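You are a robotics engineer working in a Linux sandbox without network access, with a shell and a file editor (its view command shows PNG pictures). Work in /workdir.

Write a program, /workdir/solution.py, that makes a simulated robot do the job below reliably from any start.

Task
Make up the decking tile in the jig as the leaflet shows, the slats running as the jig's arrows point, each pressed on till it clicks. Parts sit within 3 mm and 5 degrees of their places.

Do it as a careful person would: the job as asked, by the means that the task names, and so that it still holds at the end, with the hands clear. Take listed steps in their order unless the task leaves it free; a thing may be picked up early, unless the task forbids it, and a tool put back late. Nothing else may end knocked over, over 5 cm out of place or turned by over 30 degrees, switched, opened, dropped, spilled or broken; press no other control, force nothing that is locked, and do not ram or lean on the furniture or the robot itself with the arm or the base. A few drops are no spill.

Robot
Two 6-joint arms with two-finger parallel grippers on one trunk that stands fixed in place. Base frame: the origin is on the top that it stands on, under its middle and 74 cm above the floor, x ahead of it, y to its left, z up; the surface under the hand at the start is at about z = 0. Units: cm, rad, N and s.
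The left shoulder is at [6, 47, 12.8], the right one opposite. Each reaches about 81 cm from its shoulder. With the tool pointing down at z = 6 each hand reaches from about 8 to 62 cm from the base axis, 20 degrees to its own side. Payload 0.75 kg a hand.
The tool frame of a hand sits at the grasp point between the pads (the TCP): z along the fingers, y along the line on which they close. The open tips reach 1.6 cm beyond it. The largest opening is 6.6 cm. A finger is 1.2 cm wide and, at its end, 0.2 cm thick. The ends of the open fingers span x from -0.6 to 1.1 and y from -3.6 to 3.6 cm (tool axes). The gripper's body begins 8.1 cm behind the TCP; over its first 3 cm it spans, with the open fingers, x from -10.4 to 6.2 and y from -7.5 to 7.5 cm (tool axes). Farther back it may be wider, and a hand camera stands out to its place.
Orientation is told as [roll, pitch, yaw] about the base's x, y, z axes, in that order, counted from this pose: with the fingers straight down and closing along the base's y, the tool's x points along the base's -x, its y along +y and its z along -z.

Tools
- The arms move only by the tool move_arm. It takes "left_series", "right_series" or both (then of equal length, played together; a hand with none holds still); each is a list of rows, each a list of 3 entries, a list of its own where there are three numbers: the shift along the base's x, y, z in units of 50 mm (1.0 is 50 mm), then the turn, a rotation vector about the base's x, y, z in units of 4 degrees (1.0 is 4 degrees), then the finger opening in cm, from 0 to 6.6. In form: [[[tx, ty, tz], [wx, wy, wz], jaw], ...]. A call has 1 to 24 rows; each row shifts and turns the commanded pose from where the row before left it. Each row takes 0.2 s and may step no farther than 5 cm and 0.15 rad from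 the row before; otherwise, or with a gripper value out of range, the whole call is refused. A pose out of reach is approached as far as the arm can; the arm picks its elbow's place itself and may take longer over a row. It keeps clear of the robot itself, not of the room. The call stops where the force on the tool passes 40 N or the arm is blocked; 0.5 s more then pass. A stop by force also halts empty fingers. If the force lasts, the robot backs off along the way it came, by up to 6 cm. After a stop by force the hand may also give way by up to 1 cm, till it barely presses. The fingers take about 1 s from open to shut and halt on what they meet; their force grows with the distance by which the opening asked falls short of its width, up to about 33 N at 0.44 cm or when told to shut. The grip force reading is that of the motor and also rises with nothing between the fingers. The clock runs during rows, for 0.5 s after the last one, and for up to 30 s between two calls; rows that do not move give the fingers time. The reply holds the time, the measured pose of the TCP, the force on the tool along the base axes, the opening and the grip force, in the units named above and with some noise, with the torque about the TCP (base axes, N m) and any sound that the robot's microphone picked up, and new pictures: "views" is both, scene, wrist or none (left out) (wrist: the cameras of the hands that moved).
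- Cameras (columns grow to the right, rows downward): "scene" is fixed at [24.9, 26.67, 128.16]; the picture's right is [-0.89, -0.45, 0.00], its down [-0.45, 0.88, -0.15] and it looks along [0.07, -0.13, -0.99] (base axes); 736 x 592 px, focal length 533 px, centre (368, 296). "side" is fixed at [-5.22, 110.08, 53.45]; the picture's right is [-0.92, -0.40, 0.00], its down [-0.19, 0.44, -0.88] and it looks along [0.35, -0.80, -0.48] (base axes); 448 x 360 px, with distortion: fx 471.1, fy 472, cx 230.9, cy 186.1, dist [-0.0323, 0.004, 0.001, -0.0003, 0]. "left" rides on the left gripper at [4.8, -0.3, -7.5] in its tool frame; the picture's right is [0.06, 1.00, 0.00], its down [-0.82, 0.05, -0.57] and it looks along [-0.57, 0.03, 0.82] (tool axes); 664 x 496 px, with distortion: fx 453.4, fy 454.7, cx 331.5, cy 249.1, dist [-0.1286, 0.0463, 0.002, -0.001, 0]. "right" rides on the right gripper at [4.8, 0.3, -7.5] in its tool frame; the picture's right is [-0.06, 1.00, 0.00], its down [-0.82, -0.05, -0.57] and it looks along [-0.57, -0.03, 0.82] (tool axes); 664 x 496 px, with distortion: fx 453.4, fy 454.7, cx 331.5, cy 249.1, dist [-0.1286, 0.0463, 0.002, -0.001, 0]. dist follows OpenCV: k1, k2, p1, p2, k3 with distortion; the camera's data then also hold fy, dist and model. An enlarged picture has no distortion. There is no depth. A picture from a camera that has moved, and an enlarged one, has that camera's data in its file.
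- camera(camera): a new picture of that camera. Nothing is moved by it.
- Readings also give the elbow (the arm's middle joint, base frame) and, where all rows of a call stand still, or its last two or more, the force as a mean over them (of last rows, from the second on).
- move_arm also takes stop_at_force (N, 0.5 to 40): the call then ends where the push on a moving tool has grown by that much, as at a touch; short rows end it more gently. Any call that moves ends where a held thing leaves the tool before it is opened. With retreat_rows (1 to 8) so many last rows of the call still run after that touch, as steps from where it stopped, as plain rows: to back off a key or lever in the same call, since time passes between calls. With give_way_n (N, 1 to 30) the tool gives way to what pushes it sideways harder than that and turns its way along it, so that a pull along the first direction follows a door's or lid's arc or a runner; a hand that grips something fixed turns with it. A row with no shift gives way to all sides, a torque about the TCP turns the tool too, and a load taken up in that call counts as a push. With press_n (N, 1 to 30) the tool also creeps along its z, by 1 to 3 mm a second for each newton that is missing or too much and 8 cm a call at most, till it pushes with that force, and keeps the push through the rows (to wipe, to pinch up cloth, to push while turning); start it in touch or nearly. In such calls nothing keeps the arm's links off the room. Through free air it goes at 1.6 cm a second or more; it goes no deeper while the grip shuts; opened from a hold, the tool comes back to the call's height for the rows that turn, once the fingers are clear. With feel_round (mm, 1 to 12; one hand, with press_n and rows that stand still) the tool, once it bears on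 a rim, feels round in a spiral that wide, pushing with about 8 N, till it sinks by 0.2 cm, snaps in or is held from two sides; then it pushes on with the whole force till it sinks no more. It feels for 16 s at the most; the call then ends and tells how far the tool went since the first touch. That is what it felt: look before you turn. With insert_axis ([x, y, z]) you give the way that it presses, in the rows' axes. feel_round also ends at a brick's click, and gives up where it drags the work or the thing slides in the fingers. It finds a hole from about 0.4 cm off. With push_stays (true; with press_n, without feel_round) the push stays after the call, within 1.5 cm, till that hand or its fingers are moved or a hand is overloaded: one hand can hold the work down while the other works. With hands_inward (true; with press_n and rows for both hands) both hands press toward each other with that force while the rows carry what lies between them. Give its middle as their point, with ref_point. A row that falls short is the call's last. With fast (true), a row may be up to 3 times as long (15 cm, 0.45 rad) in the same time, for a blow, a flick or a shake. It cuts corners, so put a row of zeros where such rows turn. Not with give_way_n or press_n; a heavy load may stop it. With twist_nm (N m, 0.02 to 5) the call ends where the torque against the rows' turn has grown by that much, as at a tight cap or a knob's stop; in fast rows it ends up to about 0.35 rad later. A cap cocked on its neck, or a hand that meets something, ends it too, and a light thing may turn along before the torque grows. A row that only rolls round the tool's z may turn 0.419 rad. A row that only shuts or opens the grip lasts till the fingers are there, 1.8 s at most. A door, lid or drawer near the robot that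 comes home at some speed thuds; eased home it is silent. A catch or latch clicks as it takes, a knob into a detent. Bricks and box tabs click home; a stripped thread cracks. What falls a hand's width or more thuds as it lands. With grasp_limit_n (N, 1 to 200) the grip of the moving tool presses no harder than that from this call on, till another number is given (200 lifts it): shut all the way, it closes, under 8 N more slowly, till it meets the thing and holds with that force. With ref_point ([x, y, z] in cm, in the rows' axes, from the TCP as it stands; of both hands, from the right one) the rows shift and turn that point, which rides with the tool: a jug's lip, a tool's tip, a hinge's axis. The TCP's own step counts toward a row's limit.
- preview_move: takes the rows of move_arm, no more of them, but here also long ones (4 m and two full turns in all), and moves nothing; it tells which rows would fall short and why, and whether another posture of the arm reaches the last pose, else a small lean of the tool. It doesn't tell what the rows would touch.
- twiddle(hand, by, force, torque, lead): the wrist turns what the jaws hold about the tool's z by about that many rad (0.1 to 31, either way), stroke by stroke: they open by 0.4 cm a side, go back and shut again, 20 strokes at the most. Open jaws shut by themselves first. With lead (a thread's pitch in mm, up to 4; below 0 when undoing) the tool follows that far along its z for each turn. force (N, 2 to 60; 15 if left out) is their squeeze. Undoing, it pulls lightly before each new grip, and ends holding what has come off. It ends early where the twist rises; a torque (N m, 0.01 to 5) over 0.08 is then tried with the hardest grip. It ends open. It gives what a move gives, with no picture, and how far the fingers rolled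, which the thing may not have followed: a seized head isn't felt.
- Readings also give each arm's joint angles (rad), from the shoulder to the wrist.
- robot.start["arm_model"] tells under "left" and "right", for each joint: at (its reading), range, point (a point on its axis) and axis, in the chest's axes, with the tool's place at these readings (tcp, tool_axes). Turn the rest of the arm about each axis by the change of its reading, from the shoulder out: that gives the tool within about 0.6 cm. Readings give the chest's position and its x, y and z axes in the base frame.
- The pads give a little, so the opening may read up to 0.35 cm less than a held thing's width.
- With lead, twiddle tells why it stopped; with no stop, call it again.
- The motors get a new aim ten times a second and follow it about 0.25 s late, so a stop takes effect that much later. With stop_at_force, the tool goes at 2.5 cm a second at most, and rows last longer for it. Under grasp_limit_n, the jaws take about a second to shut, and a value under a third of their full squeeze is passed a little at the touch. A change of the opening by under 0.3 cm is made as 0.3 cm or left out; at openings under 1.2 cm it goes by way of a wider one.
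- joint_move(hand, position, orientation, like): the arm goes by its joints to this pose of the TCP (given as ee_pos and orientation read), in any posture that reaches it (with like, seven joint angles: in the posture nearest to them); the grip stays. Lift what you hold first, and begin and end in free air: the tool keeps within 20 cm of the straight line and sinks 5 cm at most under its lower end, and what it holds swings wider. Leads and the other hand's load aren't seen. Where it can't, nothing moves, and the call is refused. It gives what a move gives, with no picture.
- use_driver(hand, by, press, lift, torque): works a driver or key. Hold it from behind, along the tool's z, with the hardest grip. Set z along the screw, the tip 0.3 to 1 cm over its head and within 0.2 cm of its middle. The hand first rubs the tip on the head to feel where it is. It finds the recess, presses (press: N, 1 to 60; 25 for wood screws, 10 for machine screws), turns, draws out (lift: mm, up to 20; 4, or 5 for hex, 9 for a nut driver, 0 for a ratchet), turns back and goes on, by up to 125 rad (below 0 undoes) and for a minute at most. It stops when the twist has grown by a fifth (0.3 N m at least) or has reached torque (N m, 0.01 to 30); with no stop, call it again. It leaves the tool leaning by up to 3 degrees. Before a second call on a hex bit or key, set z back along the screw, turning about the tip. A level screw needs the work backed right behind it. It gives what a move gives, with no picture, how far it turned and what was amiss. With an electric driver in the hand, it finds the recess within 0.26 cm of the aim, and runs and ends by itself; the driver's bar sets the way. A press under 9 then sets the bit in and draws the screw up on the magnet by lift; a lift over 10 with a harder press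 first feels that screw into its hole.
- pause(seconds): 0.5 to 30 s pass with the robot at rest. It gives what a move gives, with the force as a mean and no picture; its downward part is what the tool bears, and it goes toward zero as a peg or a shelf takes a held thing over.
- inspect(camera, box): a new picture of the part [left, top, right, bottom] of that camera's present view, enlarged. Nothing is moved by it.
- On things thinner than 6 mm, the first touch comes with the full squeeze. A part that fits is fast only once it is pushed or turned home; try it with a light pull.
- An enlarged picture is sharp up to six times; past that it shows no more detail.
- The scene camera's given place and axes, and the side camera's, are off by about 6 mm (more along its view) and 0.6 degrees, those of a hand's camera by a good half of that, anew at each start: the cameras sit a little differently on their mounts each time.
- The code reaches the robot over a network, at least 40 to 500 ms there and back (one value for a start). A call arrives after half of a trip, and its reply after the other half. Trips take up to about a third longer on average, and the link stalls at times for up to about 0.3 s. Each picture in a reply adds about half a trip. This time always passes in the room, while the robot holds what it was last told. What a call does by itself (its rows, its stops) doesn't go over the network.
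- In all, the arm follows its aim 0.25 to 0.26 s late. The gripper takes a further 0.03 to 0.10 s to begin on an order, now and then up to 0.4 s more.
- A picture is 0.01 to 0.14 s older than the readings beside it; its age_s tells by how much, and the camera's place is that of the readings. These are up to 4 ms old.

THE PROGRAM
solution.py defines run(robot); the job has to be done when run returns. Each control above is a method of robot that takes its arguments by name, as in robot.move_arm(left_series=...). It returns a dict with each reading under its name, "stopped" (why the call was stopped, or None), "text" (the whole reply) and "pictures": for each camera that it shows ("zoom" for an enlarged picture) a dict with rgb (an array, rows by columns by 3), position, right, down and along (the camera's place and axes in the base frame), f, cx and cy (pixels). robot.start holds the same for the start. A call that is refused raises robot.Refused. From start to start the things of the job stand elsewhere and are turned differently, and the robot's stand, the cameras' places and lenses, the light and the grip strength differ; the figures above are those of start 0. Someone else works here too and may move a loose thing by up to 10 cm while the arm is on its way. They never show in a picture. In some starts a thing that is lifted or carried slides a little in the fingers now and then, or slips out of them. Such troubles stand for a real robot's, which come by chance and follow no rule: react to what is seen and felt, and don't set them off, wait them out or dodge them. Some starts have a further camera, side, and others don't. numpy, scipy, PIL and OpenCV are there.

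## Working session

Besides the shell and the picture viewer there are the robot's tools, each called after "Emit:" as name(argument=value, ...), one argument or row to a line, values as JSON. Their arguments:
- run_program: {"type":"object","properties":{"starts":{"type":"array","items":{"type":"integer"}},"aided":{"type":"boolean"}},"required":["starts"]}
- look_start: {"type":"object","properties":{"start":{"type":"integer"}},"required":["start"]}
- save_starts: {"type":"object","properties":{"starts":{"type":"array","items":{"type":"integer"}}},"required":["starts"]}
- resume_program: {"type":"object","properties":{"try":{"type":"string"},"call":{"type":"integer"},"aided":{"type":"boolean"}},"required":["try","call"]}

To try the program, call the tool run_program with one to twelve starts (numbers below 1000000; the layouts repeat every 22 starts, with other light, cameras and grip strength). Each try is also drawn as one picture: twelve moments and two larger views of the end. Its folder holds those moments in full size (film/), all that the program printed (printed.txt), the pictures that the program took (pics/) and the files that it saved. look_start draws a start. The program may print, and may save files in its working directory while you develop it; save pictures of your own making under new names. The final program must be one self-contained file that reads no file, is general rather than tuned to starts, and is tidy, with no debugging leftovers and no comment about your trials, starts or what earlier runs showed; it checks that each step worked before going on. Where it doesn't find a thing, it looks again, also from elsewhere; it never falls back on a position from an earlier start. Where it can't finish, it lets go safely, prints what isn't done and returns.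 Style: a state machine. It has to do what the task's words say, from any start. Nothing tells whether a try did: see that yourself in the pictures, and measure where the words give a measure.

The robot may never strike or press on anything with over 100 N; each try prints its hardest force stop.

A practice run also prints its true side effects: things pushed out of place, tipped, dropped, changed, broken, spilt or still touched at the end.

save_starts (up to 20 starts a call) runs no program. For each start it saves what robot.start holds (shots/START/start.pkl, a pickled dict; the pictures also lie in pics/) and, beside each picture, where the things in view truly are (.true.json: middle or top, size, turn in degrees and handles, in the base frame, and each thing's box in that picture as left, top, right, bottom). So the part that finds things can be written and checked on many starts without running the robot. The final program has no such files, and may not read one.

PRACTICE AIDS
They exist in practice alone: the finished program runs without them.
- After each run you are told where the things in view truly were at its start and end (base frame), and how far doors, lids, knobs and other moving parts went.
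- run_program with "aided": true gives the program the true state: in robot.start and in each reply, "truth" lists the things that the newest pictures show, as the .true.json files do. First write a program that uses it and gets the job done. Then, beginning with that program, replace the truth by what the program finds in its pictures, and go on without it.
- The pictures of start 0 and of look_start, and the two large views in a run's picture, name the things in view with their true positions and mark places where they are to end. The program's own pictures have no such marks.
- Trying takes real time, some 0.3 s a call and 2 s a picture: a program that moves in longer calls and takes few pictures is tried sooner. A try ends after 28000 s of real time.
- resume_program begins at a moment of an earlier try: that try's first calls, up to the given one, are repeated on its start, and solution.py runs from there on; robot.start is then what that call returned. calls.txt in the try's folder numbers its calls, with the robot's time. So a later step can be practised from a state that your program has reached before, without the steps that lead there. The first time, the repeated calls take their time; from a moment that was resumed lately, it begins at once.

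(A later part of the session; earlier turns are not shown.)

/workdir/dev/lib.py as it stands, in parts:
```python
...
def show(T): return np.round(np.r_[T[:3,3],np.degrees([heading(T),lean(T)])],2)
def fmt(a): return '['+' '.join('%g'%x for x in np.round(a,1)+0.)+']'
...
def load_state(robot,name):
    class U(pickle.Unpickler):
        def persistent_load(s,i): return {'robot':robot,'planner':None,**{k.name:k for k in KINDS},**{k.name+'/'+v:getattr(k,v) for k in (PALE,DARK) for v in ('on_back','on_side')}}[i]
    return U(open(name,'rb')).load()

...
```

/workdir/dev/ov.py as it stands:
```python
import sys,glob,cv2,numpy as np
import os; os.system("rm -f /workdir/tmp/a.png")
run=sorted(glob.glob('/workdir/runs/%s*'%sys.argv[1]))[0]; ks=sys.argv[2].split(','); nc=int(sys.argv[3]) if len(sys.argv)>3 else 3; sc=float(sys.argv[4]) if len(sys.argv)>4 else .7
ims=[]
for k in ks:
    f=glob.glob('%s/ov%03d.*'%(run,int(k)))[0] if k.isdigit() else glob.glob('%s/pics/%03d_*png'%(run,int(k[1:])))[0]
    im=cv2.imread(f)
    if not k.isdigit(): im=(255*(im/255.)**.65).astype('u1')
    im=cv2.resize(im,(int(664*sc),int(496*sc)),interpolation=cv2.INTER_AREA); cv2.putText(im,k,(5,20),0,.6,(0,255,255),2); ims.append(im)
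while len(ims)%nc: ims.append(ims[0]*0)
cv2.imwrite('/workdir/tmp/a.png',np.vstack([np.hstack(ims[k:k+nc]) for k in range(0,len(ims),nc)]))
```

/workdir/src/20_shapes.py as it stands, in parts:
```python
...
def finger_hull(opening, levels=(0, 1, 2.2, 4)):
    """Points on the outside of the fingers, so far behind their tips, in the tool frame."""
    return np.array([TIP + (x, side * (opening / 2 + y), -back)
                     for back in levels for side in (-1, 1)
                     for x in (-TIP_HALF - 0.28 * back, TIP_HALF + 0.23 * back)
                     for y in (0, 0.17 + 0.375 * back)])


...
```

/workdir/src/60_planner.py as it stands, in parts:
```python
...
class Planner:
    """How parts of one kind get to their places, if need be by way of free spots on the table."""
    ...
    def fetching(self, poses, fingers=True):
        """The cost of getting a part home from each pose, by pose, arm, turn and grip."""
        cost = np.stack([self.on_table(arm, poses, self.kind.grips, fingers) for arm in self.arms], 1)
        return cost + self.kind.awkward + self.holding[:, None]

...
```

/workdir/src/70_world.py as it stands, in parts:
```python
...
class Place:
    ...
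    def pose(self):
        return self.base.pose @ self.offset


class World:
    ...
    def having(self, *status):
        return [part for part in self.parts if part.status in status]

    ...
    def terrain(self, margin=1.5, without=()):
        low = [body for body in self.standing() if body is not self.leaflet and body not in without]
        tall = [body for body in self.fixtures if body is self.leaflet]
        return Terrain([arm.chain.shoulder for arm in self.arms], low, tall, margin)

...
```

```bash
cd /workdir && grep -n "DROP" runs/026_start7/log.txt; sed -n '/DROP mat/,$p' runs/026_start7/log.txt | cut -c1-200 | head -50; ls runs/026_start7 | grep -v ov | tr '\n' ' '
```

```text
88:  >> DROP mat2 [34.9 30.5 4 91.4 0.4]
169:  >> DROP mat4 [29.9 14.4 4.8 -35.6 0.5]
  >> DROP mat2 [34.9 30.5 4 91.4 0.4]
    release at [-87.4 142.9 26.7 -0.2 0.3 -88.8]  F [-6.5, 3.4, -1.2] held 1.29
    grip 6.6 -> 6.59
  !! CARRY -> SURVEY
SURVEY #72 t=202 call=192 sim=216
    ov39 #74 scene mat2  0.36 [4.5 0.7 0 0 0 -1.3]
    ov40 #74 scene mat2  0.45 [-3.2 -2.8 0 0 0 1.3]
    ov41 #74 scene mat2  0.36 [-6.4 -1.7 0 0 0 0.1]
    ov42 #74 scene mat2  0.30 [-1.2 1.1 0 0 0 1.2]
    ov43 #74 scene mat2  0.27 [2.1 -1 0 0 0 0]
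    ov44 #74 scene mat2  0.32 [-0.5 4.4 0 0 0 1.5]
    ov45 #74 scene mat2  0.56 [-9.1 7.4 0 0 0 2.4]
PLAN #74 t=208 call=196 sim=221
  == mat2 [34.8 30.2 1.4 90.4 0] left pitch 0 off [0 0 0.3] PERCHED
APPROACH #74 t=208 call=196 sim=221
    ov46 #77  jig  0.78 [0.5 -0.5 0.2 0 0 0]
    ov47 #77  mat2  0.88 [3.3 1.4 7.6 -5.4 -14.3 1.8]
    poises 0.85[34.6 30.6 2.2 93 15.4] 0.85[34.6 30.6 2.2 93 15.4] 0.85[34.6 30.5 2.2 93 15.3]
    ov48 #77  mat2  0.88 [0 -0.1 0.1 0.1 0 0]
GRIP #77 t=224 call=207 sim=239
    settle 0.5 in 1 [1.5 0.1 -0.2 0.2 0.3 0.4]
    grip 0 -> 1.29
    ov49 #81  mat2  0.73 [-0.3 0 -0.1 1 0.5 -0.4]
    in hand [-0.2 1.3 1.7 -4.2 0.3 -0.5]
CARRY #82 t=232 call=215 sim=249
    to [31.4 16.3 1.4 90.2 0.1]
SEAT #83 t=235 call=219 sim=252
    ov50 #83  mat2  0.93 [0.1 0.1 -0.1 0 0.1 0.1]
    ov51 #83  mat2 tight 0.94 [0.1 0.1 -0.1 0 0.1 0]
    ov52 #83  jig  1.00 [-0.3 -0.2 0.4 0 0.1 0]
    settle 0.6 in 0 [-1.2 -0.2 -1.4 0 0.2 0.1]
    ov53 #84  mat2  0.91 [0 0 0 0 0 0.2]
    ov54 #84  mat2 tight 0.92 [0 0 0 0 0 0.2]
    ov55 #84  jig  1.00 [0.2 0.1 -0.1 0 0 0]
    settle 0.7 in 2 [0.2 -0.6 0.1 -0.2 0.3 0.2]
    felt to [-0.9 0 0.7 0.2 0.1 -0.1] False
    release at [-0.7 -0.4 0.7 0.1 0 -0.1]  F [-1.8, 2.3, -2.6] held 1.29
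    grip 3.8 -> 3.81
CHECK #91 t=250 call=233 sim=263
    ov56 #91  jig  0.98 [-0.4 0.1 -0.3 0.1 0.1 0]
    ov57 #91  mat2  0.88 [0.3 -0.9 -0.7 -0.1 -0.3 -0.2]
    lies [-0.9 -0.3 0.8 -0.3 0.1 -0.2]  OK
SURVEY #91 t=250 call=233 sim=263
PLAN #94 t=259 call=241 sim=273
  == mat3 [36.6 35 0 79.2 0] left pitch 0 off [0 0 0.3] 
APPROACH #94 t=259 call=241 sim=273
    ov58 #95  mat3  0.92 [-0.7 0.5 0 0.1 -0.3 -0.1]
GRIP #95 t=264 call=246 sim=280
    settle 0.6 in 1 [1.9 0.4 -0.2 0 0 -0.1]
    grip 0 -> 1.29
calls.txt ck108S.pkl ck111P.pkl ck123S.pkl ck126P.pkl ck128S.pkl ck131P.pkl ck133S.pkl ck136P.pkl ck138S.pkl ck141P.pkl ck143S.pkl ck146P.pkl ck146S.pkl ck147P.pkl ck149S.pkl ck152P.pkl ck154S.pkl ck157P.pkl ck159S.pkl ck162P.pkl ck164S.pkl ck167P.pkl ck167S.pkl ck168P.pkl ck170S.pkl ck173P.pkl ck175S.pkl ck178P.pkl ck180S.pkl ck183P.pkl ck185S.pkl ck188P.pkl ck188S.pkl ck189P.pkl ck191S.pkl ck194P.pkl ck196S.pkl ck199P.pkl ck201S.pkl ck204P.pkl ck207S.pkl ck210P.pkl ck26S.pkl ck27P.pkl ck37S.pkl ck40P.pkl ck58S.pkl ck61P.pkl ck72S.pkl ck74P.pkl ck91S.pkl ck94P.pkl film film.png log.txt pics po128.pkl po133.pkl po138.pkl po143.pkl po149.pkl po154.pkl po159.pkl po164.pkl po170.pkl po175.pkl po180.pkl po185.pkl po191.pkl po196.pkl po201.pkl po207.pkl printed.txt solution.py 
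```

```bash
cd /workdir && sed -n '169,215p' runs/026_start7/log.txt | cut -c1-200; grep -n "DROP" runs/026_start10/log.txt; tail -n +170 runs/026_start10/log.txt | head -40 | cut -c1-200
```

```text
  >> DROP mat4 [29.9 14.4 4.8 -35.6 0.5]
    release at [-77.5 -74.7 33.6 0.4 0.6 144.2]  F [-3.9, 6.8, -1.3] held 1.29
    grip 6.6 -> 6.55
  !! CARRY -> SURVEY
SURVEY #123 t=324 call=304 sim=336
    ov70 #126 scene mat4  0.37 [-4.2 -1.7 0 0 0 -0.4]
    ov71 #126 scene mat4  0.31 [-1.6 2.1 0 0 0 0.2]
    ov72 #126 scene mat4  0.59 [1.1 -2.6 0 0 0 -5]
    ov73 #126 scene mat4  0.64 [-1.5 6.5 0 0 0 -3.3]
PLAN #126 t=334 call=313 sim=345
  == mat4 [30.4 6.9 2.8 101.7 0] left pitch 10 off [0 0 0.4] PERCHED
APPROACH #126 t=335 call=313 sim=345
    ov74 #128  jig  0.54 [1.1 -0.5 1.4 -0.1 -0.2 0.3]
    ov75 #128  mat4  0.22 [-1.6 -4.7 -7 9.1 13.3 -5.8]
    poises 0.00[30.4 6.9 2.8 101.7 0] -0.02[30.4 6.9 2.8 101.7 12.6] -0.02[30.4 6.9 2.8 101.7 12.6]
  !! APPROACH -> SURVEY
SURVEY #128 t=350 call=325 sim=358
    ov76 #131 scene mat4  0.37 [3.4 2.5 0 0 0 0.5]
    ov77 #131 scene mat4  0.42 [3.4 -1.3 0 0 0 2.7]
    ov78 #131 scene mat4  0.42 [-13.4 7.2 0 0 0 -1.1]
    ov79 #131 scene mat4  0.24 [0.8 4.2 0 0 0 2.2]
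PLAN #131 t=361 call=334 sim=372
  == mat4 [39.4 16.8 2.8 178.2 0] left pitch -10 off [0 0 0.4] PERCHED
APPROACH #131 t=361 call=334 sim=372
    ov80 #133  jig  0.77 [-0.3 -0.9 -0.3 -0.2 0.2 0.1]
    ov81 #133  mat4  0.55 [-2.2 1.6 -9 -2.3 -0.4 1.9]
    poises 0.00[39.4 16.8 2.8 178.2 0] -0.02[39.4 16.8 2.8 178.2 12.6] -0.02[39.4 16.8 2.8 178.2 12.6]
  !! APPROACH -> SURVEY
SURVEY #133 t=374 call=343 sim=383
    ov82 #136 scene mat4  0.40 [2.6 3.6 0 0 0 0]
    ov83 #136 scene mat4  0.42 [3.6 0.7 0 0 0 1.4]
    ov84 #136 scene mat4  0.64 [-1.8 -3.6 0 0 0 2.9]
    ov85 #136 scene mat4  0.64 [-1.1 -4.8 0 0 0 -1.9]
PLAN #136 t=383 call=351 sim=395
  == mat4 [31.5 7.2 2.8 103.1 0] left pitch 20 off [0 0 0.5] PERCHED
APPROACH #136 t=383 call=351 sim=395
    ov86 #138  jig  0.54 [1 -0.8 1.4 -0.2 -0.3 0]
    ov87 #138  mat4  0.23 [10.9 -1 9.4 4.4 3.2 -11.4]
    poises 0.00[31.5 7.2 2.8 103.1 0] -0.02[31.5 7.2 2.8 103.1 12.6] -0.02[31.5 7.2 2.8 103.1 12.6]
  !! APPROACH -> SURVEY
SURVEY #138 t=398 call=362 sim=408
    ov88 #141 scene mat4  0.36 [4.2 1.2 0 0 0 -0.6]
    ov89 #141 scene mat4  0.42 [5.2 0.3 0 0 0 -0.3]
    ov90 #141 scene mat4  0.47 [-10.1 1.7 0 0 0 -1.5]
    ov91 #141 scene mat4  0.33 [1.5 5.6 0 0 0 0.5]
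PLAN #141 t=413 call=376 sim=422
  == mat4 [33.1 13.3 2.8 144.4 0] left pitch -20 off [0 0 0.5] PERCHED
33:  >> DROP joiner0 [43.9 14.3 3.4 2.8 0.5]
160:  >> DROP mat1 [28.8 13.9 4.7 -38.1 0.2]
    poises 0.00[33.7 16 2.8 90.2 0] -0.02[33.7 16 2.8 90.2 12.6] -0.02[33.7 16 2.8 90.2 12.6]
  !! APPROACH -> SURVEY
SURVEY #133 t=372 call=350 sim=360
PLAN #136 t=384 call=362 sim=372
  == mat1 [33.7 16 2.8 90.2 0] left pitch -10 off [0 0 0.4] PERCHED
APPROACH #136 t=385 call=362 sim=372
    ov64 #138  jig  0.44 [-0.1 -0.2 0 0 0.1 0]
    ov65 #138  mat1  0.26 [1.5 0 -13.4 0.6 -0.1 0.3]
    poises 0.00[33.7 16 2.8 90.2 0] -0.02[33.7 16 2.8 90.2 12.6] -0.02[33.7 16 2.8 90.2 12.6]
  !! APPROACH -> SURVEY
SURVEY #138 t=398 call=372 sim=384
    ov66 #141 scene mat1  0.27 [1.3 -5.2 0 0 0 3.2]
    ov67 #141 scene mat1  0.29 [-2.4 1.5 0 0 0 1.3]
PLAN #141 t=408 call=381 sim=397
  == mat1 [33.7 16 2.8 90.2 0] left pitch 20 off [0 0 0.5] PERCHED
APPROACH #141 t=408 call=381 sim=397
    ov68 #143  jig  0.54 [0.6 -0.1 0.7 -0.1 0 0.1]
    ov69 #143  mat1  0.36 [1.2 13.6 -12.3 0.2 1.1 -0.1]
    poises 0.00[33.7 16 2.8 90.2 0] -0.02[33.7 16 2.8 90.2 12.6] -0.02[33.7 16 2.8 90.2 12.6]
  !! APPROACH -> SURVEY
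SURVEY #143 t=421 call=390 sim=409
    ov70 #146 scene mat1  0.30 [0.3 -6 0 0 0 0.2]
    ov71 #146 scene mat1  0.26 [0.4 3.5 0 0 0 0.9]
    ov72 #146 scene mat1  0.40 [-3.7 -8 0 0 0 4.6]
    ov73 #146 scene mat1  0.45 [-8.3 3.4 0 0 0 5.8]
    ov74 #146 scene mat1  0.40 [-12.8 5.1 0 0 0 -2.8]
    ov75 #146 scene mat1  0.26 [-4.6 7.5 0 0 0 2.2]
    ov76 #146 scene mat1  0.34 [0.6 -4.4 0 0 0 -0.8]
    ov77 #146 scene mat1  0.33 [-6.3 0.7 0 0 0 2.2]
    ov78 #146 scene mat1  0.23 [2.8 -1.2 0 0 0 -0.3]
    ov79 #146 scene mat1  0.27 [-1.6 2.4 0 0 0 -1.5]
PLAN #146 t=432 call=399 sim=421
  == mat1 [33.7 16.1 2.8 90 0] left pitch -20 off [0 0 0.5] PERCHED
APPROACH #146 t=432 call=399 sim=421
    ov80 #148  jig  0.56 [0.8 -0.1 0.1 0 -0.1 0]
    ov81 #148  mat1  0.25 [1.4 9.2 -13.5 0.7 -0.2 0.4]
    poises 0.00[33.7 16.1 2.8 90 0] -0.02[33.7 16.1 2.8 90 12.6] -0.02[33.7 16.1 2.8 90 12.6]
  !! APPROACH -> SURVEY
SURVEY #148 t=449 call=412 sim=435
    ov82 #151 scene mat1  0.38 [-3.7 -7.9 0 0 0 4.8]
```

```bash
cd /workdir && python - <<'E'
import cv2,numpy as np
ims=[]
for f,box in (('runs/026_start7/ov073.jpg',1),('runs/026_start7/ov075.jpg',0),('runs/026_start10/ov067.jpg',1),('runs/026_start10/ov065.jpg',0)):
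    im=cv2.imread(f); print(im.shape)
    ims.append(cv2.resize(im,(664,496)))
cv2.imwrite('tmp/a.png',np.vstack([np.hstack(ims[:2]),np.hstack(ims[2:])]))
E
```

```text
(592, 736, 3)
(496, 664, 3)
(592, 736, 3)
(496, 664, 3)
```

View /workdir/tmp/a.png

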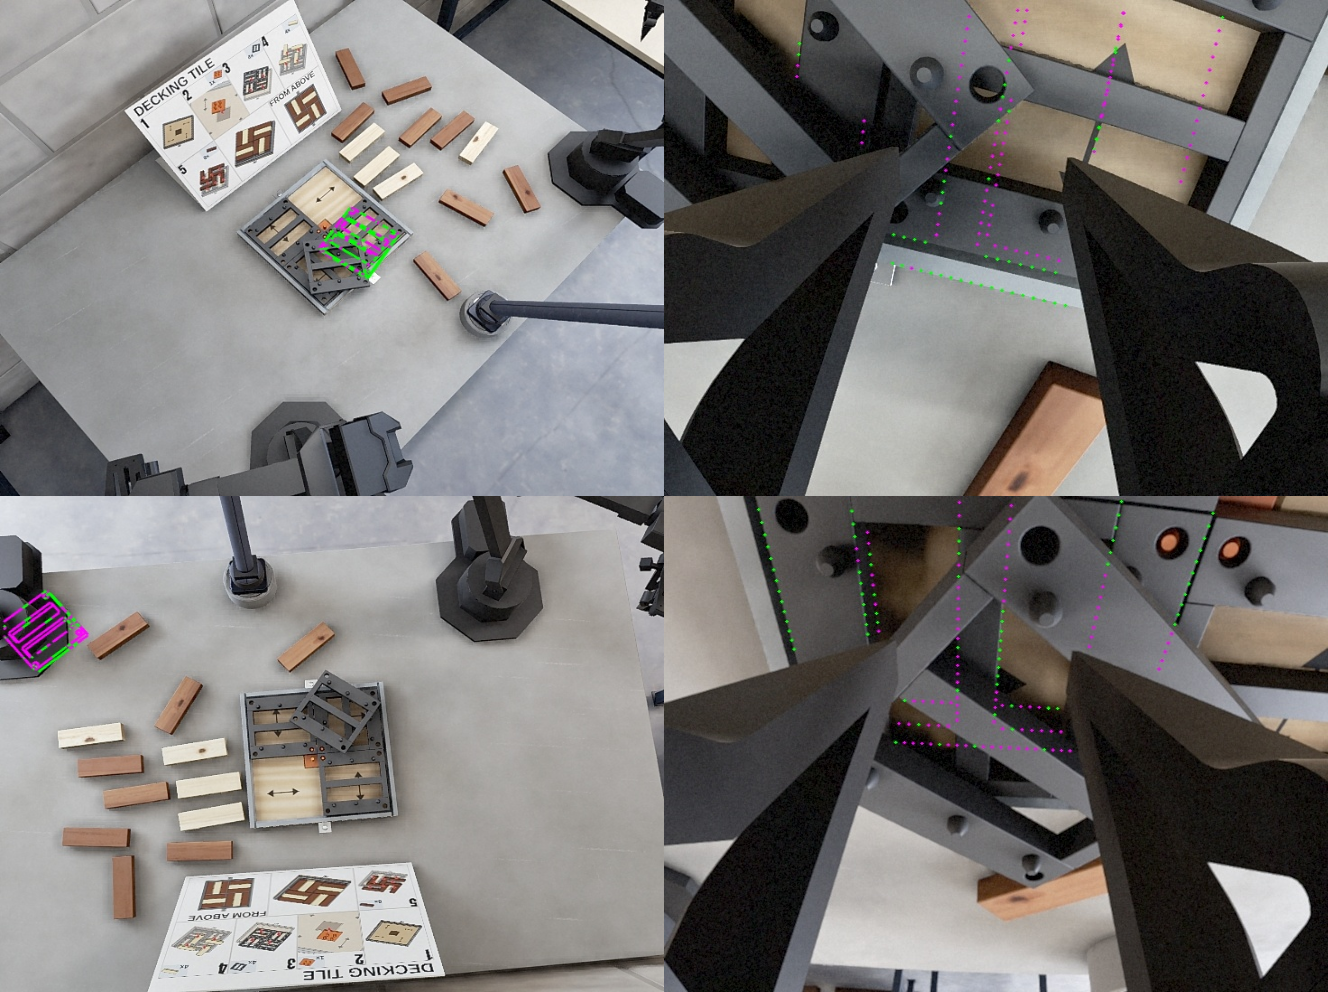

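```bash
cd /workdir && sed -n '/DROP joiner/,$p' runs/026_start9/log.txt | head -48 | cut -c1-170; echo ......; grep -n "DROP\|!!" runs/026_start9/log.txt | tr '\n' ';' | cut -c1-1500
```

```text
  >> DROP joiner0 [53.3 28.7 3.4 -10.1 0.5]
    release at   F [11.7, -3.4, -3.3] held 4.94
    grip 6.6 -> 6.59
  !! CARRY -> SURVEY
SURVEY #38 t=120 call=112 sim=131
PLAN #41 t=128 call=119 sim=140
  == joiner0 [53.3 28.8 0 75 0] left pitch 0 off [0 0 0.1] 
APPROACH #41 t=128 call=119 sim=140
    ov18 #43  joiner0  0.82 [-0.6 1 -0.2 0 -0.1 4.5]
    poises 0.93[53.2 28.8 -0.1 79.4 0.5] 0.91[53.2 28.8 -0.1 79.5 0.3] 0.90[53.2 28.8 -0.1 79.3 0.5]
    ov19 #43  joiner0  0.82 [-0.7 0 -0.2 0 -0.1 0.1]
GRIP #43 t=138 call=126 sim=150
    grip 6.4 -> 6.59
  !! GRIP -> SURVEY
SURVEY #47 t=144 call=132 sim=157
PLAN #50 t=151 call=139 sim=165
  == joiner0 [53.3 28.8 0 75.3 0] left pitch 10 off [0 0 0.2] 
APPROACH #50 t=151 call=139 sim=165
    ov20 #52  joiner0  0.98 [-0.6 1 0 0 0 4.4]
GRIP #52 t=159 call=146 sim=175
    grip 6.4 -> 6.59
  !! GRIP -> SURVEY
SURVEY #56 t=165 call=152 sim=180
PLAN #59 t=172 call=159 sim=188
  == joiner0 [53.3 28.8 0 75.1 0] left pitch -10 off [0 0 0.2] 
APPROACH #59 t=173 call=159 sim=188
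    ov21 #61  joiner0  0.98 [-0.5 1 -0.3 0 -0.1 4.7]
GRIP #61 t=184 call=170 sim=198
    grip 6.4 -> 6.59
  !! GRIP -> SURVEY
SURVEY #65 t=188 call=174 sim=203
PLAN #68 t=198 call=184 sim=212
  == joiner0 [53.3 28.8 0 75.2 0] left pitch 0 off [-1 0 0.1] 
APPROACH #68 t=198 call=184 sim=212
    ov22 #70  joiner0  0.96 [-0.5 1 -0.1 0 -0.1 4.9]
GRIP #70 t=204 call=189 sim=222
    grip 6.4 -> 6.59
  !! GRIP -> SURVEY
SURVEY #74 t=208 call=193 sim=227
PLAN #77 t=214 call=198 sim=236
PUSH #77 t=214 call=198 sim=236
  >> push [53.4 28.8 0 72.2 0] NONE
SURVEY #77 t=215 call=198 sim=236
PLAN #78 t=216 call=200 sim=236
  == joiner0 [53.4 28.7 0 73.8 0] left pitch 0 off [0 0 0.1] 
APPROACH #78 t=217 call=200 sim=236
    ov23 #80  joiner0  0.86 [-0.4 0.7 -0.2 -0.1 -0.1 6.8]
    poises 0.91[53.3 28.8 -0.1 80.5 0.5] 0.89[53.3 28.8 -0.1 80.5 0.7] 0.88[53.3 28.8 -0.1 80.5 0.6]
......
32:  >> DROP joiner0 [53.3 28.7 3.4 -10.1 0.5];35:  !! CARRY -> SURVEY;45:  !! GRIP -> SURVEY;53:  !! GRIP -> SURVEY;61:  !! GRIP -> SURVEY;69:  !! GRIP -> SURVEY;83:  !! GRIP -> SURVEY;91:  !! GRIP -> SURVEY;99:  !! GRIP -> SURVEY;107:  !! GRIP -> SURVEY;119:  !! GRIP -> SURVEY;127:  !! GRIP -> SURVEY;135:  !! GRIP -> SURVEY;143:  !! GRIP -> SURVEY;337:  >> DROP pale6 [32 -0.7 6.1 95.2 0.1];340:  !! CARRY -> SURVEY;428:  >> DROP pale8 [28.3 -30.4 5.9 80.8 41.4];431:  !! CARRY -> SURVEY;598:  >> DROP dark15 [31.8 -15.4 3.4 86.7 0.3];601:  !! CARRY -> SURVEY;677:  >> DROP dark16 [28.8 1.4 5.8 28.6 0.2];680:  !! CARRY -> SURVEY;699:  !! APPROACH -> SURVEY;724:  !! GRIP -> PLAN;
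```

```bash
cd /workdir && tail -n 48 runs/026_start12/log.txt | cut -c1-170
```

```text
  == dark13 [43 -29 0 90.8 0] right pitch 0 off [0 0 0.8] 
APPROACH #436 t=1332 call=1267 sim=1088
    ov191 #438  dark13  0.92 [-2.4 1 -0.3 0 0 0.1]
GRIP #438 t=1345 call=1279 sim=1098
    settle 0.5 in 2 [1.2 -0.5 0.1 0.7 0.2 0.2]
    grip 0 -> 3.5
    ov192 #443  dark13  1.00 [0.2 -0.8 -0.5 0 0 -0.3]
    in hand [1.6 0.2 -0.1 0.8 -0.1 -0.2]
CARRY #444 t=1356 call=1290 sim=1105
    to [30 -10 0 135 0]
SET_DOWN #445 t=1364 call=1297 sim=1108
    ov193 #445  dark13  1.00 [0.2 -0.1 -0.2 -0.3 0 -0.1]
    ov194 #445  dark13 tight 1.00 [0.1 -0.1 -0.1 -0.2 0 -0.1]
    release at [0.4 2.3 2.2 0 0.2 -0.1]  F [0.1, 0.9, 1.7] held 3.5
    grip 5.0 -> 4.99
SURVEY #448 t=1372 call=1306 sim=1113
PLAN #451 t=1385 call=1319 sim=1122
  == dark13 [29.8 -10.2 0 135 0] left pitch 20 off [0 0 0.9] 
APPROACH #451 t=1387 call=1319 sim=1122
    ov195 #454  dark13  1.00 [0.1 0.3 -0.5 0 0 0]
GRIP #454 t=1405 call=1337 sim=1139
    settle 0.8 in 2 [-0.2 -1.3 0.5 0.2 0.4 0]
    grip 0 -> 3.5
    ov196 #459  dark13  1.00 [0.1 -1.2 0 0.1 -0.1 -0.4]
    in hand [-0.4 0.6 1.7 0.4 -0.4 0]
CARRY #460 t=1416 call=1348 sim=1146
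  >> DROP dark13 [41.9 8.1 6 171.8 0.3]
    release at [-91.3 -196 59.8 0 -0.3 36.8]  F [7.5, -9.9, -1.6] held 3.5
    grip 6.6 -> 6.6
  !! CARRY -> SURVEY
SURVEY #464 t=1427 call=1359 sim=1153
PLAN #467 t=1443 call=1374 sim=1163
PUSH #467 t=1446 call=1374 sim=1163
  >> push [9.6 -56.7 0 31.9 0] NONE
SURVEY #467 t=1448 call=1374 sim=1163
    ov197 #468 scene dark13SIDE tight 0.65 [0.1 0.1 0 0 0 0.1]
PLAN #468 t=1456 call=1381 sim=1163
PUSH #468 t=1458 call=1381 sim=1163
  >> push [10.6 -56 0 31.4 0] NONE
SURVEY #468 t=1461 call=1381 sim=1163
PLAN #469 t=1468 call=1389 sim=1163
PUSH #469 t=1471 call=1389 sim=1163
  >> push [10.6 -56 0 31.6 0] NONE
SURVEY #469 t=1473 call=1389 sim=1163
PLAN #470 t=1479 call=1394 sim=1163
PUSH #470 t=1481 call=1394 sim=1163
  >> push [10.5 -56 0 31.8 0] NONE
FINISH #470 t=1483 call=1394 sim=1163
```

```bash
cd /workdir && sed -n '42,48p;52,57p' runs/026_start9/calls.txt | cut -c1-420; sed -n '143,165p' runs/026_start9/log.txt | cut -c1-170; python - <<'E'
import cv2,numpy as np,glob
ims=[]
for f in ('runs/026_start9/ov018.jpg','runs/026_start9/ov020.jpg',sorted(glob.glob('runs/026_start9/pics/*scene*png'))[4],'runs/026_start12/ov197.jpg'):
    im=cv2.imread(f); print(f,im.shape)
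    ims.append(cv2.resize(im,(664,496)))
cv2.imwrite('tmp/a.png',np.vstack([np.hstack(ims[:2]),np.hstack(ims[2:])]))
E
```

```text
42 144.6 s move_arm
43 150.0 s move_arm
44 153.5 s move_arm
45 154.7 s move_arm
46 155.6 s move_arm
47 157.0 s move_arm
48 160.1 s move_arm
52 175.3 s move_arm
53 176.3 s move_arm
54 177.7 s move_arm
55 178.6 s move_arm
56 180.0 s move_arm
57 182.9 s move_arm
  !! GRIP -> SURVEY
SURVEY #148 t=382 call=352 sim=421
PLAN #151 t=388 call=358 sim=429
PUSH #151 t=389 call=358 sim=429
  >> push [54.5 28.4 0 75.1 0] left pitch 0 yaw 90 from [54.4 32.4 0.1] to [52.9 30.1 0.1]
    settle 1.0 in 1 [-0.8 0.1 -2 0.1 0.2 0.1]
SURVEY #157 t=403 call=372 sim=448
PLAN #160 t=410 call=377 sim=456
  == joiner0 [54.6 27 0 -1.3 0] left pitch 0 off [0 0 0.1] 
APPROACH #160 t=410 call=377 sim=456
    ov32 #162  joiner0  0.89 [-0.9 -0.3 0.3 0 0.1 -0.6]
    poises 0.95[54.5 26.9 0 -1.8 0.2] 0.93[54.5 26.9 0 -1.8 0.2] 0.92[54.5 26.9 0 -1.8 0.3]
    ov33 #162  joiner0  0.89 [0 -0.1 0.4 0 0.1 0]
GRIP #162 t=426 call=389 sim=468
    settle 1.2 in 3 [-0.5 -0.1 -0.9 -0.5 0.7 -0.1]
    grip 0 -> 4.94
    ov34 #168  joiner0  0.84 [0 0.6 0.5 0 0.1 0]
    in hand [-2.3 0.1 0.8 -0.5 -0.9 -0.2]
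CARRY #169 t=435 call=398 sim=479
    to [37.6 10.4 0.9 1 0.1]
SEAT #170 t=439 call=402 sim=483
    ov35 #170  joiner0  0.95 [-0.1 0.2 -0.6 0.7 0.1 -0.1]
    ov36 #170  joiner0 tight 0.95 [-0.1 0.2 -0.5 0.6 0 -0.1]
runs/026_start9/ov018.jpg (496, 664, 3)
runs/026_start9/ov020.jpg (496, 664, 3)
runs/026_start9/pics/058_scene.png (592, 736, 3)
runs/026_start12/ov197.jpg (592, 736, 3)
```

View /workdir/tmp/a.png

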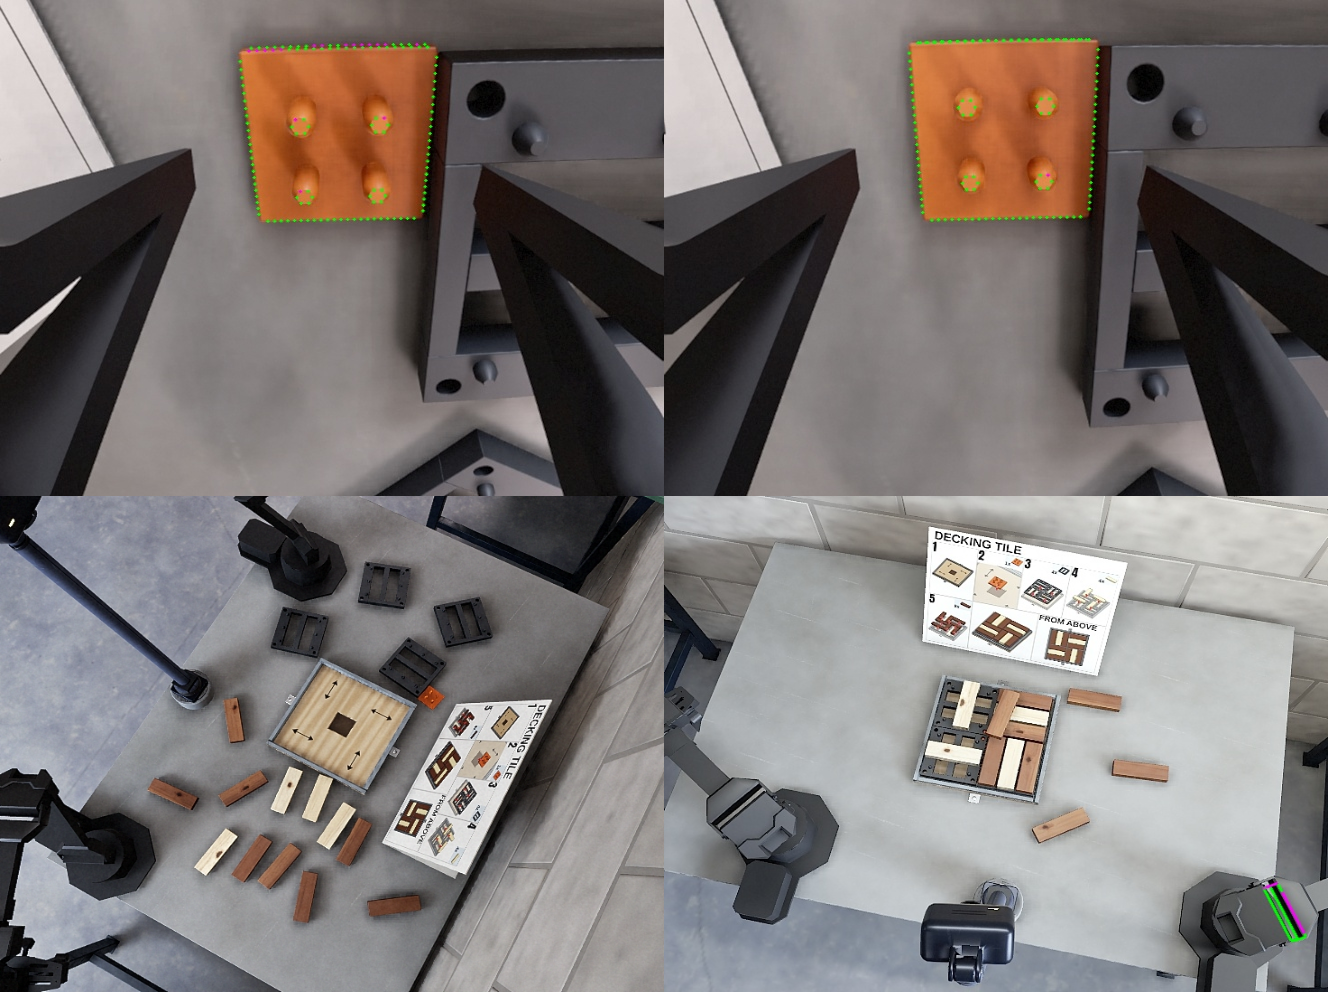

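```bash
cd /workdir && cat tmp/ld.py dev/lib.py | head -70; cat > tmp/t1.py <<'E'
import sys; sys.path.insert(0,'/workdir/dev')
import lib
from lib import *
job,state,n=load_state(None,'/workdir/runs/026_start9/ck41P.pkl')
w=job.world
for p in w.having('loose'): print(p.kind.name,fmt(show(p.pose)),p.perched)
t=w.terrain(); p=w.parts[0]
pl=Planner(t,w.arms,p.kind,[w.places[0]])
c=pl.fetching(p.pose[None])[0]; print(np.round(c[0],1))
tools=pl.tools(p.pose[None],p.kind.grips)[0]
for k in range(4): print(k,np.round(t.gap(t.tight,tools[k,:6],finger_hull(5.8)),2))
E
python tmp/t1.py
```

```text
import sys; sys.path.insert(0,'/workdir/dev')
import os; os.environ['OMP_NUM_THREADS']=os.environ['OPENBLAS_NUM_THREADS']='1'
import lib
from lib import *
def load(f):
    j,h=load_state(None,f); w=j.world
    for b in (w.jig,w.leaflet): b.shape.outline=0
    for p in w.parts: p.shape=p.kind.shape
    for p in w.having('clicked'): p.place.base.shape=p.place.base.shape.joined(p.shape,p.place.offset)
    return j,h
import glob,sys,pickle,time,os
for _f in sorted(glob.glob('/workdir/src/*.py')): exec(compile(open(_f).read(),_f,'exec'))
np.set_printoptions(precision=2,suppress=True,linewidth=200)
def overlay(view,eye,bodies,others=(),g=.65):
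    im=(255*(view.rgb/255.)**g).astype('u1'); e=Edges(view,eye,list(bodies),list(others))
    if len(e.pixels):
        pl,st=view.steps_across(e.pixels,e.normals,e.hues,8); _,m=nearest_steps(pl,st,np.zeros(len(pl)),1.2)
        for u,k in zip(e.pixels,m): cv2.circle(im,(int(u[0]*8),int(u[1]*8)),8,(0,255,0) if k>.25 else (255,0,255),-1,cv2.LINE_AA,3)
    return im
def montage(ims,nc,sc,name='/workdir/tmp/a.png'):
    ims=[cv2.resize(i,(int(664*sc),int(496*sc)),interpolation=cv2.INTER_AREA) for i in ims]
    while len(ims)%nc: ims.append(ims[0]*0)
    cv2.imwrite(name,np.vstack([np.hstack(ims[k:k+nc]) for k in range(0,len(ims),nc)])[...,::-1])
ARROWS={(1,1):0,(-1,-1):0,(1,-1):np.pi/2,(-1,1):np.pi/2}
def mm(d): return np.round(np.r_[d[:3]*10,np.degrees(d[3:])],1)
def show(T): return np.round(np.r_[T[:3,3],np.degrees([heading(T),lean(T)])],2)
def fmt(a): return '['+' '.join('%g'%x for x in np.round(a,1)+0.)+']'
def save_state(robot,obj,name):
    class P(pickle.Pickler):
        def persistent_id(s,o):
            if o is robot: return 'robot'
            if isinstance(o,Kind): return o.name+('' if o is o.upright else '/on_back' if o is o.upright.on_back else '/on_side')
            if isinstance(o,Planner): return 'planner'
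    with open(name,'wb') as f: P(f).dump(obj)
def load_state(robot,name):
    class U(pickle.Unpickler):
        def persistent_load(s,i): return {'robot':robot,'planner':None,**{k.name:k for k in KINDS},**{k.name+'/'+v:getattr(k,v) for k in (PALE,DARK) for v in ('on_back','on_side')}}[i]
    return U(open(name,'rb')).load()

NAMES={'joiner':'corner joiner','mat':'tile mat','pale slat':'pale slat','dark slat':'dark slat'}
def true_pose(truth,body):
    k=body.kind; c=apply(body.pose,(0,0,1.1 if k is MAT else .9)); c=[(np.linalg.norm(t['centre']-c),t) for t in truth if t['name']==NAMES[k.name]]
    if not c: return None
    d,t=min(c,key=lambda o:o[0])
    if d>2.5: return None
    yaw=heading(body.pose)+wrap(np.radians(t['yaw'])-heading(body.pose),2*np.pi/k.shape.symmetry)
    return level(*t['centre'][:2],t['centre'][2]-(1.1 if k is MAT else .9),yaw)
def true_error(j):
    tr=j.arm.reply.get('truth')
    if not tr or j.place is None or j.place.base is j.world.jig: return None
    if isinstance(tr,dict): tr=tr['things']
    A,B=true_pose(tr,j.place.base),true_pose(tr,j.part)
    if A is None or B is None: return None
    D=A@j.place.offset@j.turn; d=difference(D,B); R=rot_z(heading(j.arm.tool()@frame(DOWN))).T@D[:3,:3]
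    return np.r_[10*R@d[:3],np.degrees(d[5])]
joiner [53.3 28.8 0 75 0] False
mat [26.5 52.4 0 20.8 0] False
mat [14.4 28.4 0 16.2 0] False
mat [50.4 52.1 0 43.3 0] False
mat [27.2 50.6 0 19.8 0] False
pale slat [34.7 -11.7 0 98.9 0] False
pale slat [42.3 -9.8 0 99.8 0] False
pale slat [49.9 -13.6 0 87.6 0] False
pale slat [28.4 -33.6 0 84.1 0] False
dark slat [11.4 -26.5 0 5.3 0] False
dark slat [13.4 -2.2 0 131.1 0] False
dark slat [25.4 -16.6 0 64 0] False
dark slat [36.6 -30.8 0 86.4 0] False
dark slat [55.5 -15 0 92.8 0] False
dark slat [71.4 -24.1 0 37.7 0] False
dark slat [43.2 -29 0 81.9 0] False
dark slat [52.4 -32.4 0 109.7 0] False
[[0.1 0.3 0.  0.2 0.2 0.1 0.3 0.5 0.7 1.1 1.3]
 [inf inf inf inf inf inf inf inf inf inf inf]
 [0.1 0.3 0.  0.2 0.2 0.1 0.3 0.5 0.7 1.1 1.3]
 [inf inf inf inf inf 0.1 0.3 0.5 0.7 1.2 1.4]]
0 [0.08 0.08 0.08 0.08 0.08 0.08]
1 [0.08 0.08 0.08 0.08 0.08 0.08]
2 [0.08 0.08 0.08 0.08 0.08 0.08]
3 [0.08 0.08 0.08 0.08 0.08 0.08]
```

```bash
cd /workdir && sed -n '677,730p' runs/026_start9/log.txt | grep -v "tight" | cut -c1-150; echo; echo ==== 13; grep -n "DROP" runs/026_start13/log.txt | tail -1; tail -n 62 runs/026_start13/log.txt | grep -v "tight"| cut -c1-150
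```

```text
  >> DROP dark16 [28.8 1.4 5.8 28.6 0.2]
    release at [109.9 70.1 58.4 0.1 0.2 -61.3]  F [7.1, -10.8, -2.0] held 3.49
    grip 6.6 -> 6.59
  !! CARRY -> SURVEY
SURVEY #567 t=1614 call=1522 sim=1379
    ov193 #570 scene dark16  0.48 [4.5 -0.7 0 0 0 -4]
    ov194 #570 scene dark16  0.12 [-0.6 -0.9 0 0 0 0.8]
    ov195 #570 scene dark16  0.50 [-1.2 -0.1 0 0 0 -1.2]
    ov196 #570 scene dark16  0.46 [2.3 0.3 0 0 0 -2.1]
    ov197 #570 scene dark16  0.26 [4.7 -1.3 0 0 0 1]
    ov198 #570 scene dark16  0.34 [-2.7 -1.6 0 0 0 0.6]
    ov199 #570 scene dark16  0.56 [2.7 -1.9 0 0 0 1.2]
    ov200 #570 scene dark16  0.20 [-3.4 -0.1 0 0 0 0.8]
    ov201 #570 scene dark16  0.26 [-4.6 -0.5 0 0 0 0.8]
    ov202 #570 scene dark16  0.32 [0.9 -2.6 0 0 0 0.7]
    ov203 #570 scene dark16  0.42 [-0.6 -3.1 0 0 0 0.6]
PLAN #570 t=1626 call=1532 sim=1390
  == dark16SIDE [30.3 -1.1 4.6 25.8 0] left pitch 0 off [0 0 2.5] PERCHED
APPROACH #570 t=1629 call=1532 sim=1390
    ov204 #573  jig  0.47 [0 -0.2 -0.4 -0.1 0 0]
    ov205 #573  dark16SIDE  0.02 [-0.8 0.2 -1.2 0 -0.4 2.5]
    poises 0.00[30.3 -1.1 4.6 25.8 0] 0.00S[30.3 -1.1 4.6 25.8 0] -0.02[30.3 -1.1 4.6 25.8 12.6]
  !! APPROACH -> SURVEY
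SURVEY #573 t=1651 call=1551 sim=1407
    ov206 #577 scene dark16  0.48 [3 0.4 0 0 0 -2.2]
    ov207 #577 scene dark16  0.11 [-1.5 -0.1 0 0 0 0.8]
    ov208 #577 scene dark16  0.38 [1.3 1.6 0 0 0 -2.7]
    ov209 #577 scene dark16  0.26 [3.1 -0.6 0 0 0 0.6]
    ov210 #577 scene dark16  0.42 [-4.6 0.6 0 0 0 0.8]
    ov211 #577 scene dark16  0.39 [-0.1 -1.3 0 0 0 1]
    ov212 #577 scene dark16  0.53 [2.1 -2 0 0 0 1.2]
    ov213 #577 scene dark16  0.29 [2.7 -2.7 0 0 0 0.7]
    ov214 #577 scene dark16  0.48 [4.4 0.8 0 0 0 0.6]
    ov215 #577 scene dark16  0.49 [3.2 -1.6 0 0 0 1.2]
    ov216 #577 scene dark16  0.34 [-0.2 -1.2 0 0 0 1.1]
    ov217 #577 scene dark16  0.20 [0.3 -1.4 0 0 0 4.6]
    ov218 #577 scene dark16  0.54 [0.2 2.4 0 0 0 -2.2]
    ov219 #577 scene dark16  0.52 [1.5 -0.1 0 0 0 1.5]
PLAN #577 t=1669 call=1568 sim=1421
  == dark16SIDE [30.3 -1.1 4.6 25.8 0] left pitch 0 off [0 0 2.5] PERCHED
APPROACH #577 t=1673 call=1568 sim=1421
    ov220 #580  jig  0.49 [0.2 0 0 0 0 0]
    ov221 #580  dark16SIDE  0.20 [-2.7 -0.1 1.3 0.4 0.5 2.6]
    poises 0.79S[29.4 0.6 4.8 28.6 1.1] 0.00[30.3 -1.1 4.6 25.8 0] 0.00S[30.3 -1.1 4.6 25.8 0]
    ov222 #580  dark16SIDE  0.79 [0.2 0 0.3 0 -0.1 0]
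GRIP #580 t=1695 call=1589 sim=1438
    grip 3.5 -> 3.57
  !! GRIP -> PLAN
PLAN #584 t=1703 call=1597 sim=1445
  == dark16SIDE [29.4 0.7 4.8 28.6 1.2] left pitch 15 off [0 0 2.6] PERCHED
APPROACH #584 t=1706 call=1597 sim=1445
    ov223 #586  jig  0.73 [0.3 -0.5 0.4 0.2 -0.3 -0.3]
    ov224 #586  dark16SIDE  0.43 [3.9 0.3 8.9 -2.5 -1.9 0.5]
    poises 1.00[28.7 1.3 4.9 29 1.1] 0.99[28.7 1.3 4.9 29 0.5] 0.99[28.7 1.2 5 29 2.2]

==== 13
771:  >> DROP dark14 [40.6 4 5.8 99.5 0.4]
  == dark12 [22 -2.7 0 88.6 0] left pitch 0 off [-1.5 0 0.8] 
APPROACH #610 t=1852 call=1746 sim=1489
    ov207 #613  dark12  0.97 [1 -0.2 -0.1 0 0.1 -0.3]
GRIP #613 t=1874 call=1769 sim=1505
    grip 5.0 -> 5.0
  !! GRIP -> SURVEY
SURVEY #617 t=1880 call=1774 sim=1510
PLAN #621 t=1901 call=1795 sim=1523
  == dark12 [22 -2.7 0 88.3 0] left pitch -10 off [-1.5 0 0.8] 
APPROACH #621 t=1903 call=1795 sim=1523
    ov208 #624  dark12  1.00 [1.4 -0.2 -0.4 0 0.2 0]
GRIP #624 t=1925 call=1816 sim=1540
    grip 5.0 -> 5.04
  !! GRIP -> SURVEY
SURVEY #628 t=1931 call=1823 sim=1545
PLAN #632 t=1953 call=1844 sim=1559
  == dark12 [22 -2.7 0 88.3 0] left pitch 0 off [1.5 0 0.8] 
APPROACH #632 t=1955 call=1844 sim=1559
    ov209 #635  dark12  1.00 [2.2 -0.5 0.1 0 0 0.1]
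GRIP #635 t=1969 call=1858 sim=1573
    grip 5.0 -> 4.98
  !! GRIP -> SURVEY
SURVEY #639 t=1974 call=1864 sim=1577
PLAN #642 t=1988 call=1876 sim=1588
PUSH #642 t=1989 call=1876 sim=1588
  >> push [22 -2.7 0 88.3 0] right pitch 0 yaw 90 from [25.4 -7 0.4] to [22.8 -4.9 0.4]
    settle 1.0 in 1 [2.5 -0.8 -0.6 -0.1 0.1 0.2]
SURVEY #648 t=2015 call=1900 sim=1607
PLAN #651 t=2027 call=1911 sim=1617
  == dark12 [20.8 -1.7 0 84.7 0] left pitch 0 off [0 0 0.8] 
APPROACH #651 t=2029 call=1911 sim=1617
    ov210 #654  dark12  1.00 [-0.7 -0.5 0.2 0 0 -0.4]
GRIP #654 t=2048 call=1930 sim=1632
    settle 0.5 in 1 [-1.1 0 -0.2 0.3 0.7 0]
    grip 0 -> 3.5
    ov211 #658  dark12  0.99 [0.1 0.9 -0.1 0 0 -0.1]
    in hand [-0.3 0.1 -1.1 0.1 -0.9 0]
CARRY #659 t=2058 call=1940 sim=1638
  >> DROP dark12 [22.2 -0.9 5.8 80.7 0.2]
    release at [-163.1 199.6 29.5 0.1 -0.2 80.8] TRUE[-161.2 198.6 29 81] F [-0.1, 0.0, -5.6] held 3.5 mat [1.3 0.8 0.1]
    grip 6.6 -> 6.59
  !! CARRY -> SURVEY
SURVEY #663 t=2066 call=1948 sim=1643
PLAN #667 t=2085 call=1966 sim=1656
  == dark14 [56.2 -14 0 88.3 0] right pitch 20 off [3 0 0.9] 
APPROACH #667 t=2087 call=1966 sim=1656
    ov212 #669  dark14  1.00 [0.5 2.1 0.5 0 0 -0.2]
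GRIP #669 t=2105 call=1984 sim=1668
    settle 0.7 in 2 [-0.8 -1.1 0.4 0.1 -0.8 0.1]
    grip 0 -> 3.51
    ov213 #674  dark14  1.00 [0.3 1.3 -0.3 0 0 -0.6]
    in hand [-1.3 0.4 1.5 0.3 0.9 -0.6]
CARRY #675 t=2115 call=1993 sim=1675
  >> DROP dark14 [40.6 4 5.8 99.5 0.4]
    release at [71.8 -52.7 29 -0.2 0.3 -80.4] TRUE[70 -52 28 -80] F [-4.2, -5.8, -0.2] held 3.51 mat [1.3 0.8 0.1]
    grip 6.6 -> 6.59
  !! CARRY -> SURVEY
SURVEY #679 t=2125 call=2003 sim=1681
    ov214 #683 scene leaf  0.63 [0.4 -0.3 0 0 0 0.2]
PLAN #683 t=2139 call=2017 sim=1693
PUSH #683 t=2142 call=2017 sim=1693
  >> push [9.7 62.3 0 151.5 0] NONE
```

```bash
cd /workdir && grep "  jig \[" runs/026_start13/log.txt | head -1; grep -n "DROP\|!!" runs/026_start19/log.txt | tr '\n' ';' | cut -c1-1200; echo; sed -n '/DROP joiner/,$p' runs/026_start19/log.txt | head -44 | grep -v tight | cut -c1-140; python dev/ov.py 026_start13 207,209 2 0.8
```

```text
  jig [38.13  9.73  1.39 -0.22  0.01] 
49:  !! CHECK -> PLAN;61:  !! GRIP -> PLAN;67:  !! APPROACH -> SURVEY;79:  >> DROP mat1 [26.2 28.9 3.7 93.3 0.2];82:  !! CARRY -> SURVEY;125:  >> DROP mat2 [41.1 24.1 4 2.3 0.1];128:  !! CARRY -> SURVEY;173:  >> DROP mat3 [40.7 22.8 4.8 174.7 0.2];176:  !! CARRY -> SURVEY;363:  >> DROP pale7 [25 -12.6 2.7 -89.7 0.3];366:  !! CARRY -> SURVEY;408:  >> DROP dark10 [22.4 -1.7 5.3 4.7 0.2];411:  !! CARRY -> SURVEY;452:  !! SET_DOWN -> SURVEY;524:  >> DROP dark12 [35.9 0 5.7 -66.3 0.2];527:  !! CARRY -> SURVEY;540:  !! GRIP -> PLAN;565:  !! SET_DOWN -> SURVEY;587:  !! SET_DOWN -> SURVEY;659:  >> DROP dark15 [18.8 -11.2 3.4 102.4 0.2];662:  !! CARRY -> SURVEY;785:  >> DROP dark16 [22.2 -3.2 5.8 -138 0.3];788:  !! CARRY -> SURVEY;802:  !! GRIP -> PLAN;809:  !! APPROACH -> SURVEY;817:  !! GRIP -> SURVEY;
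```

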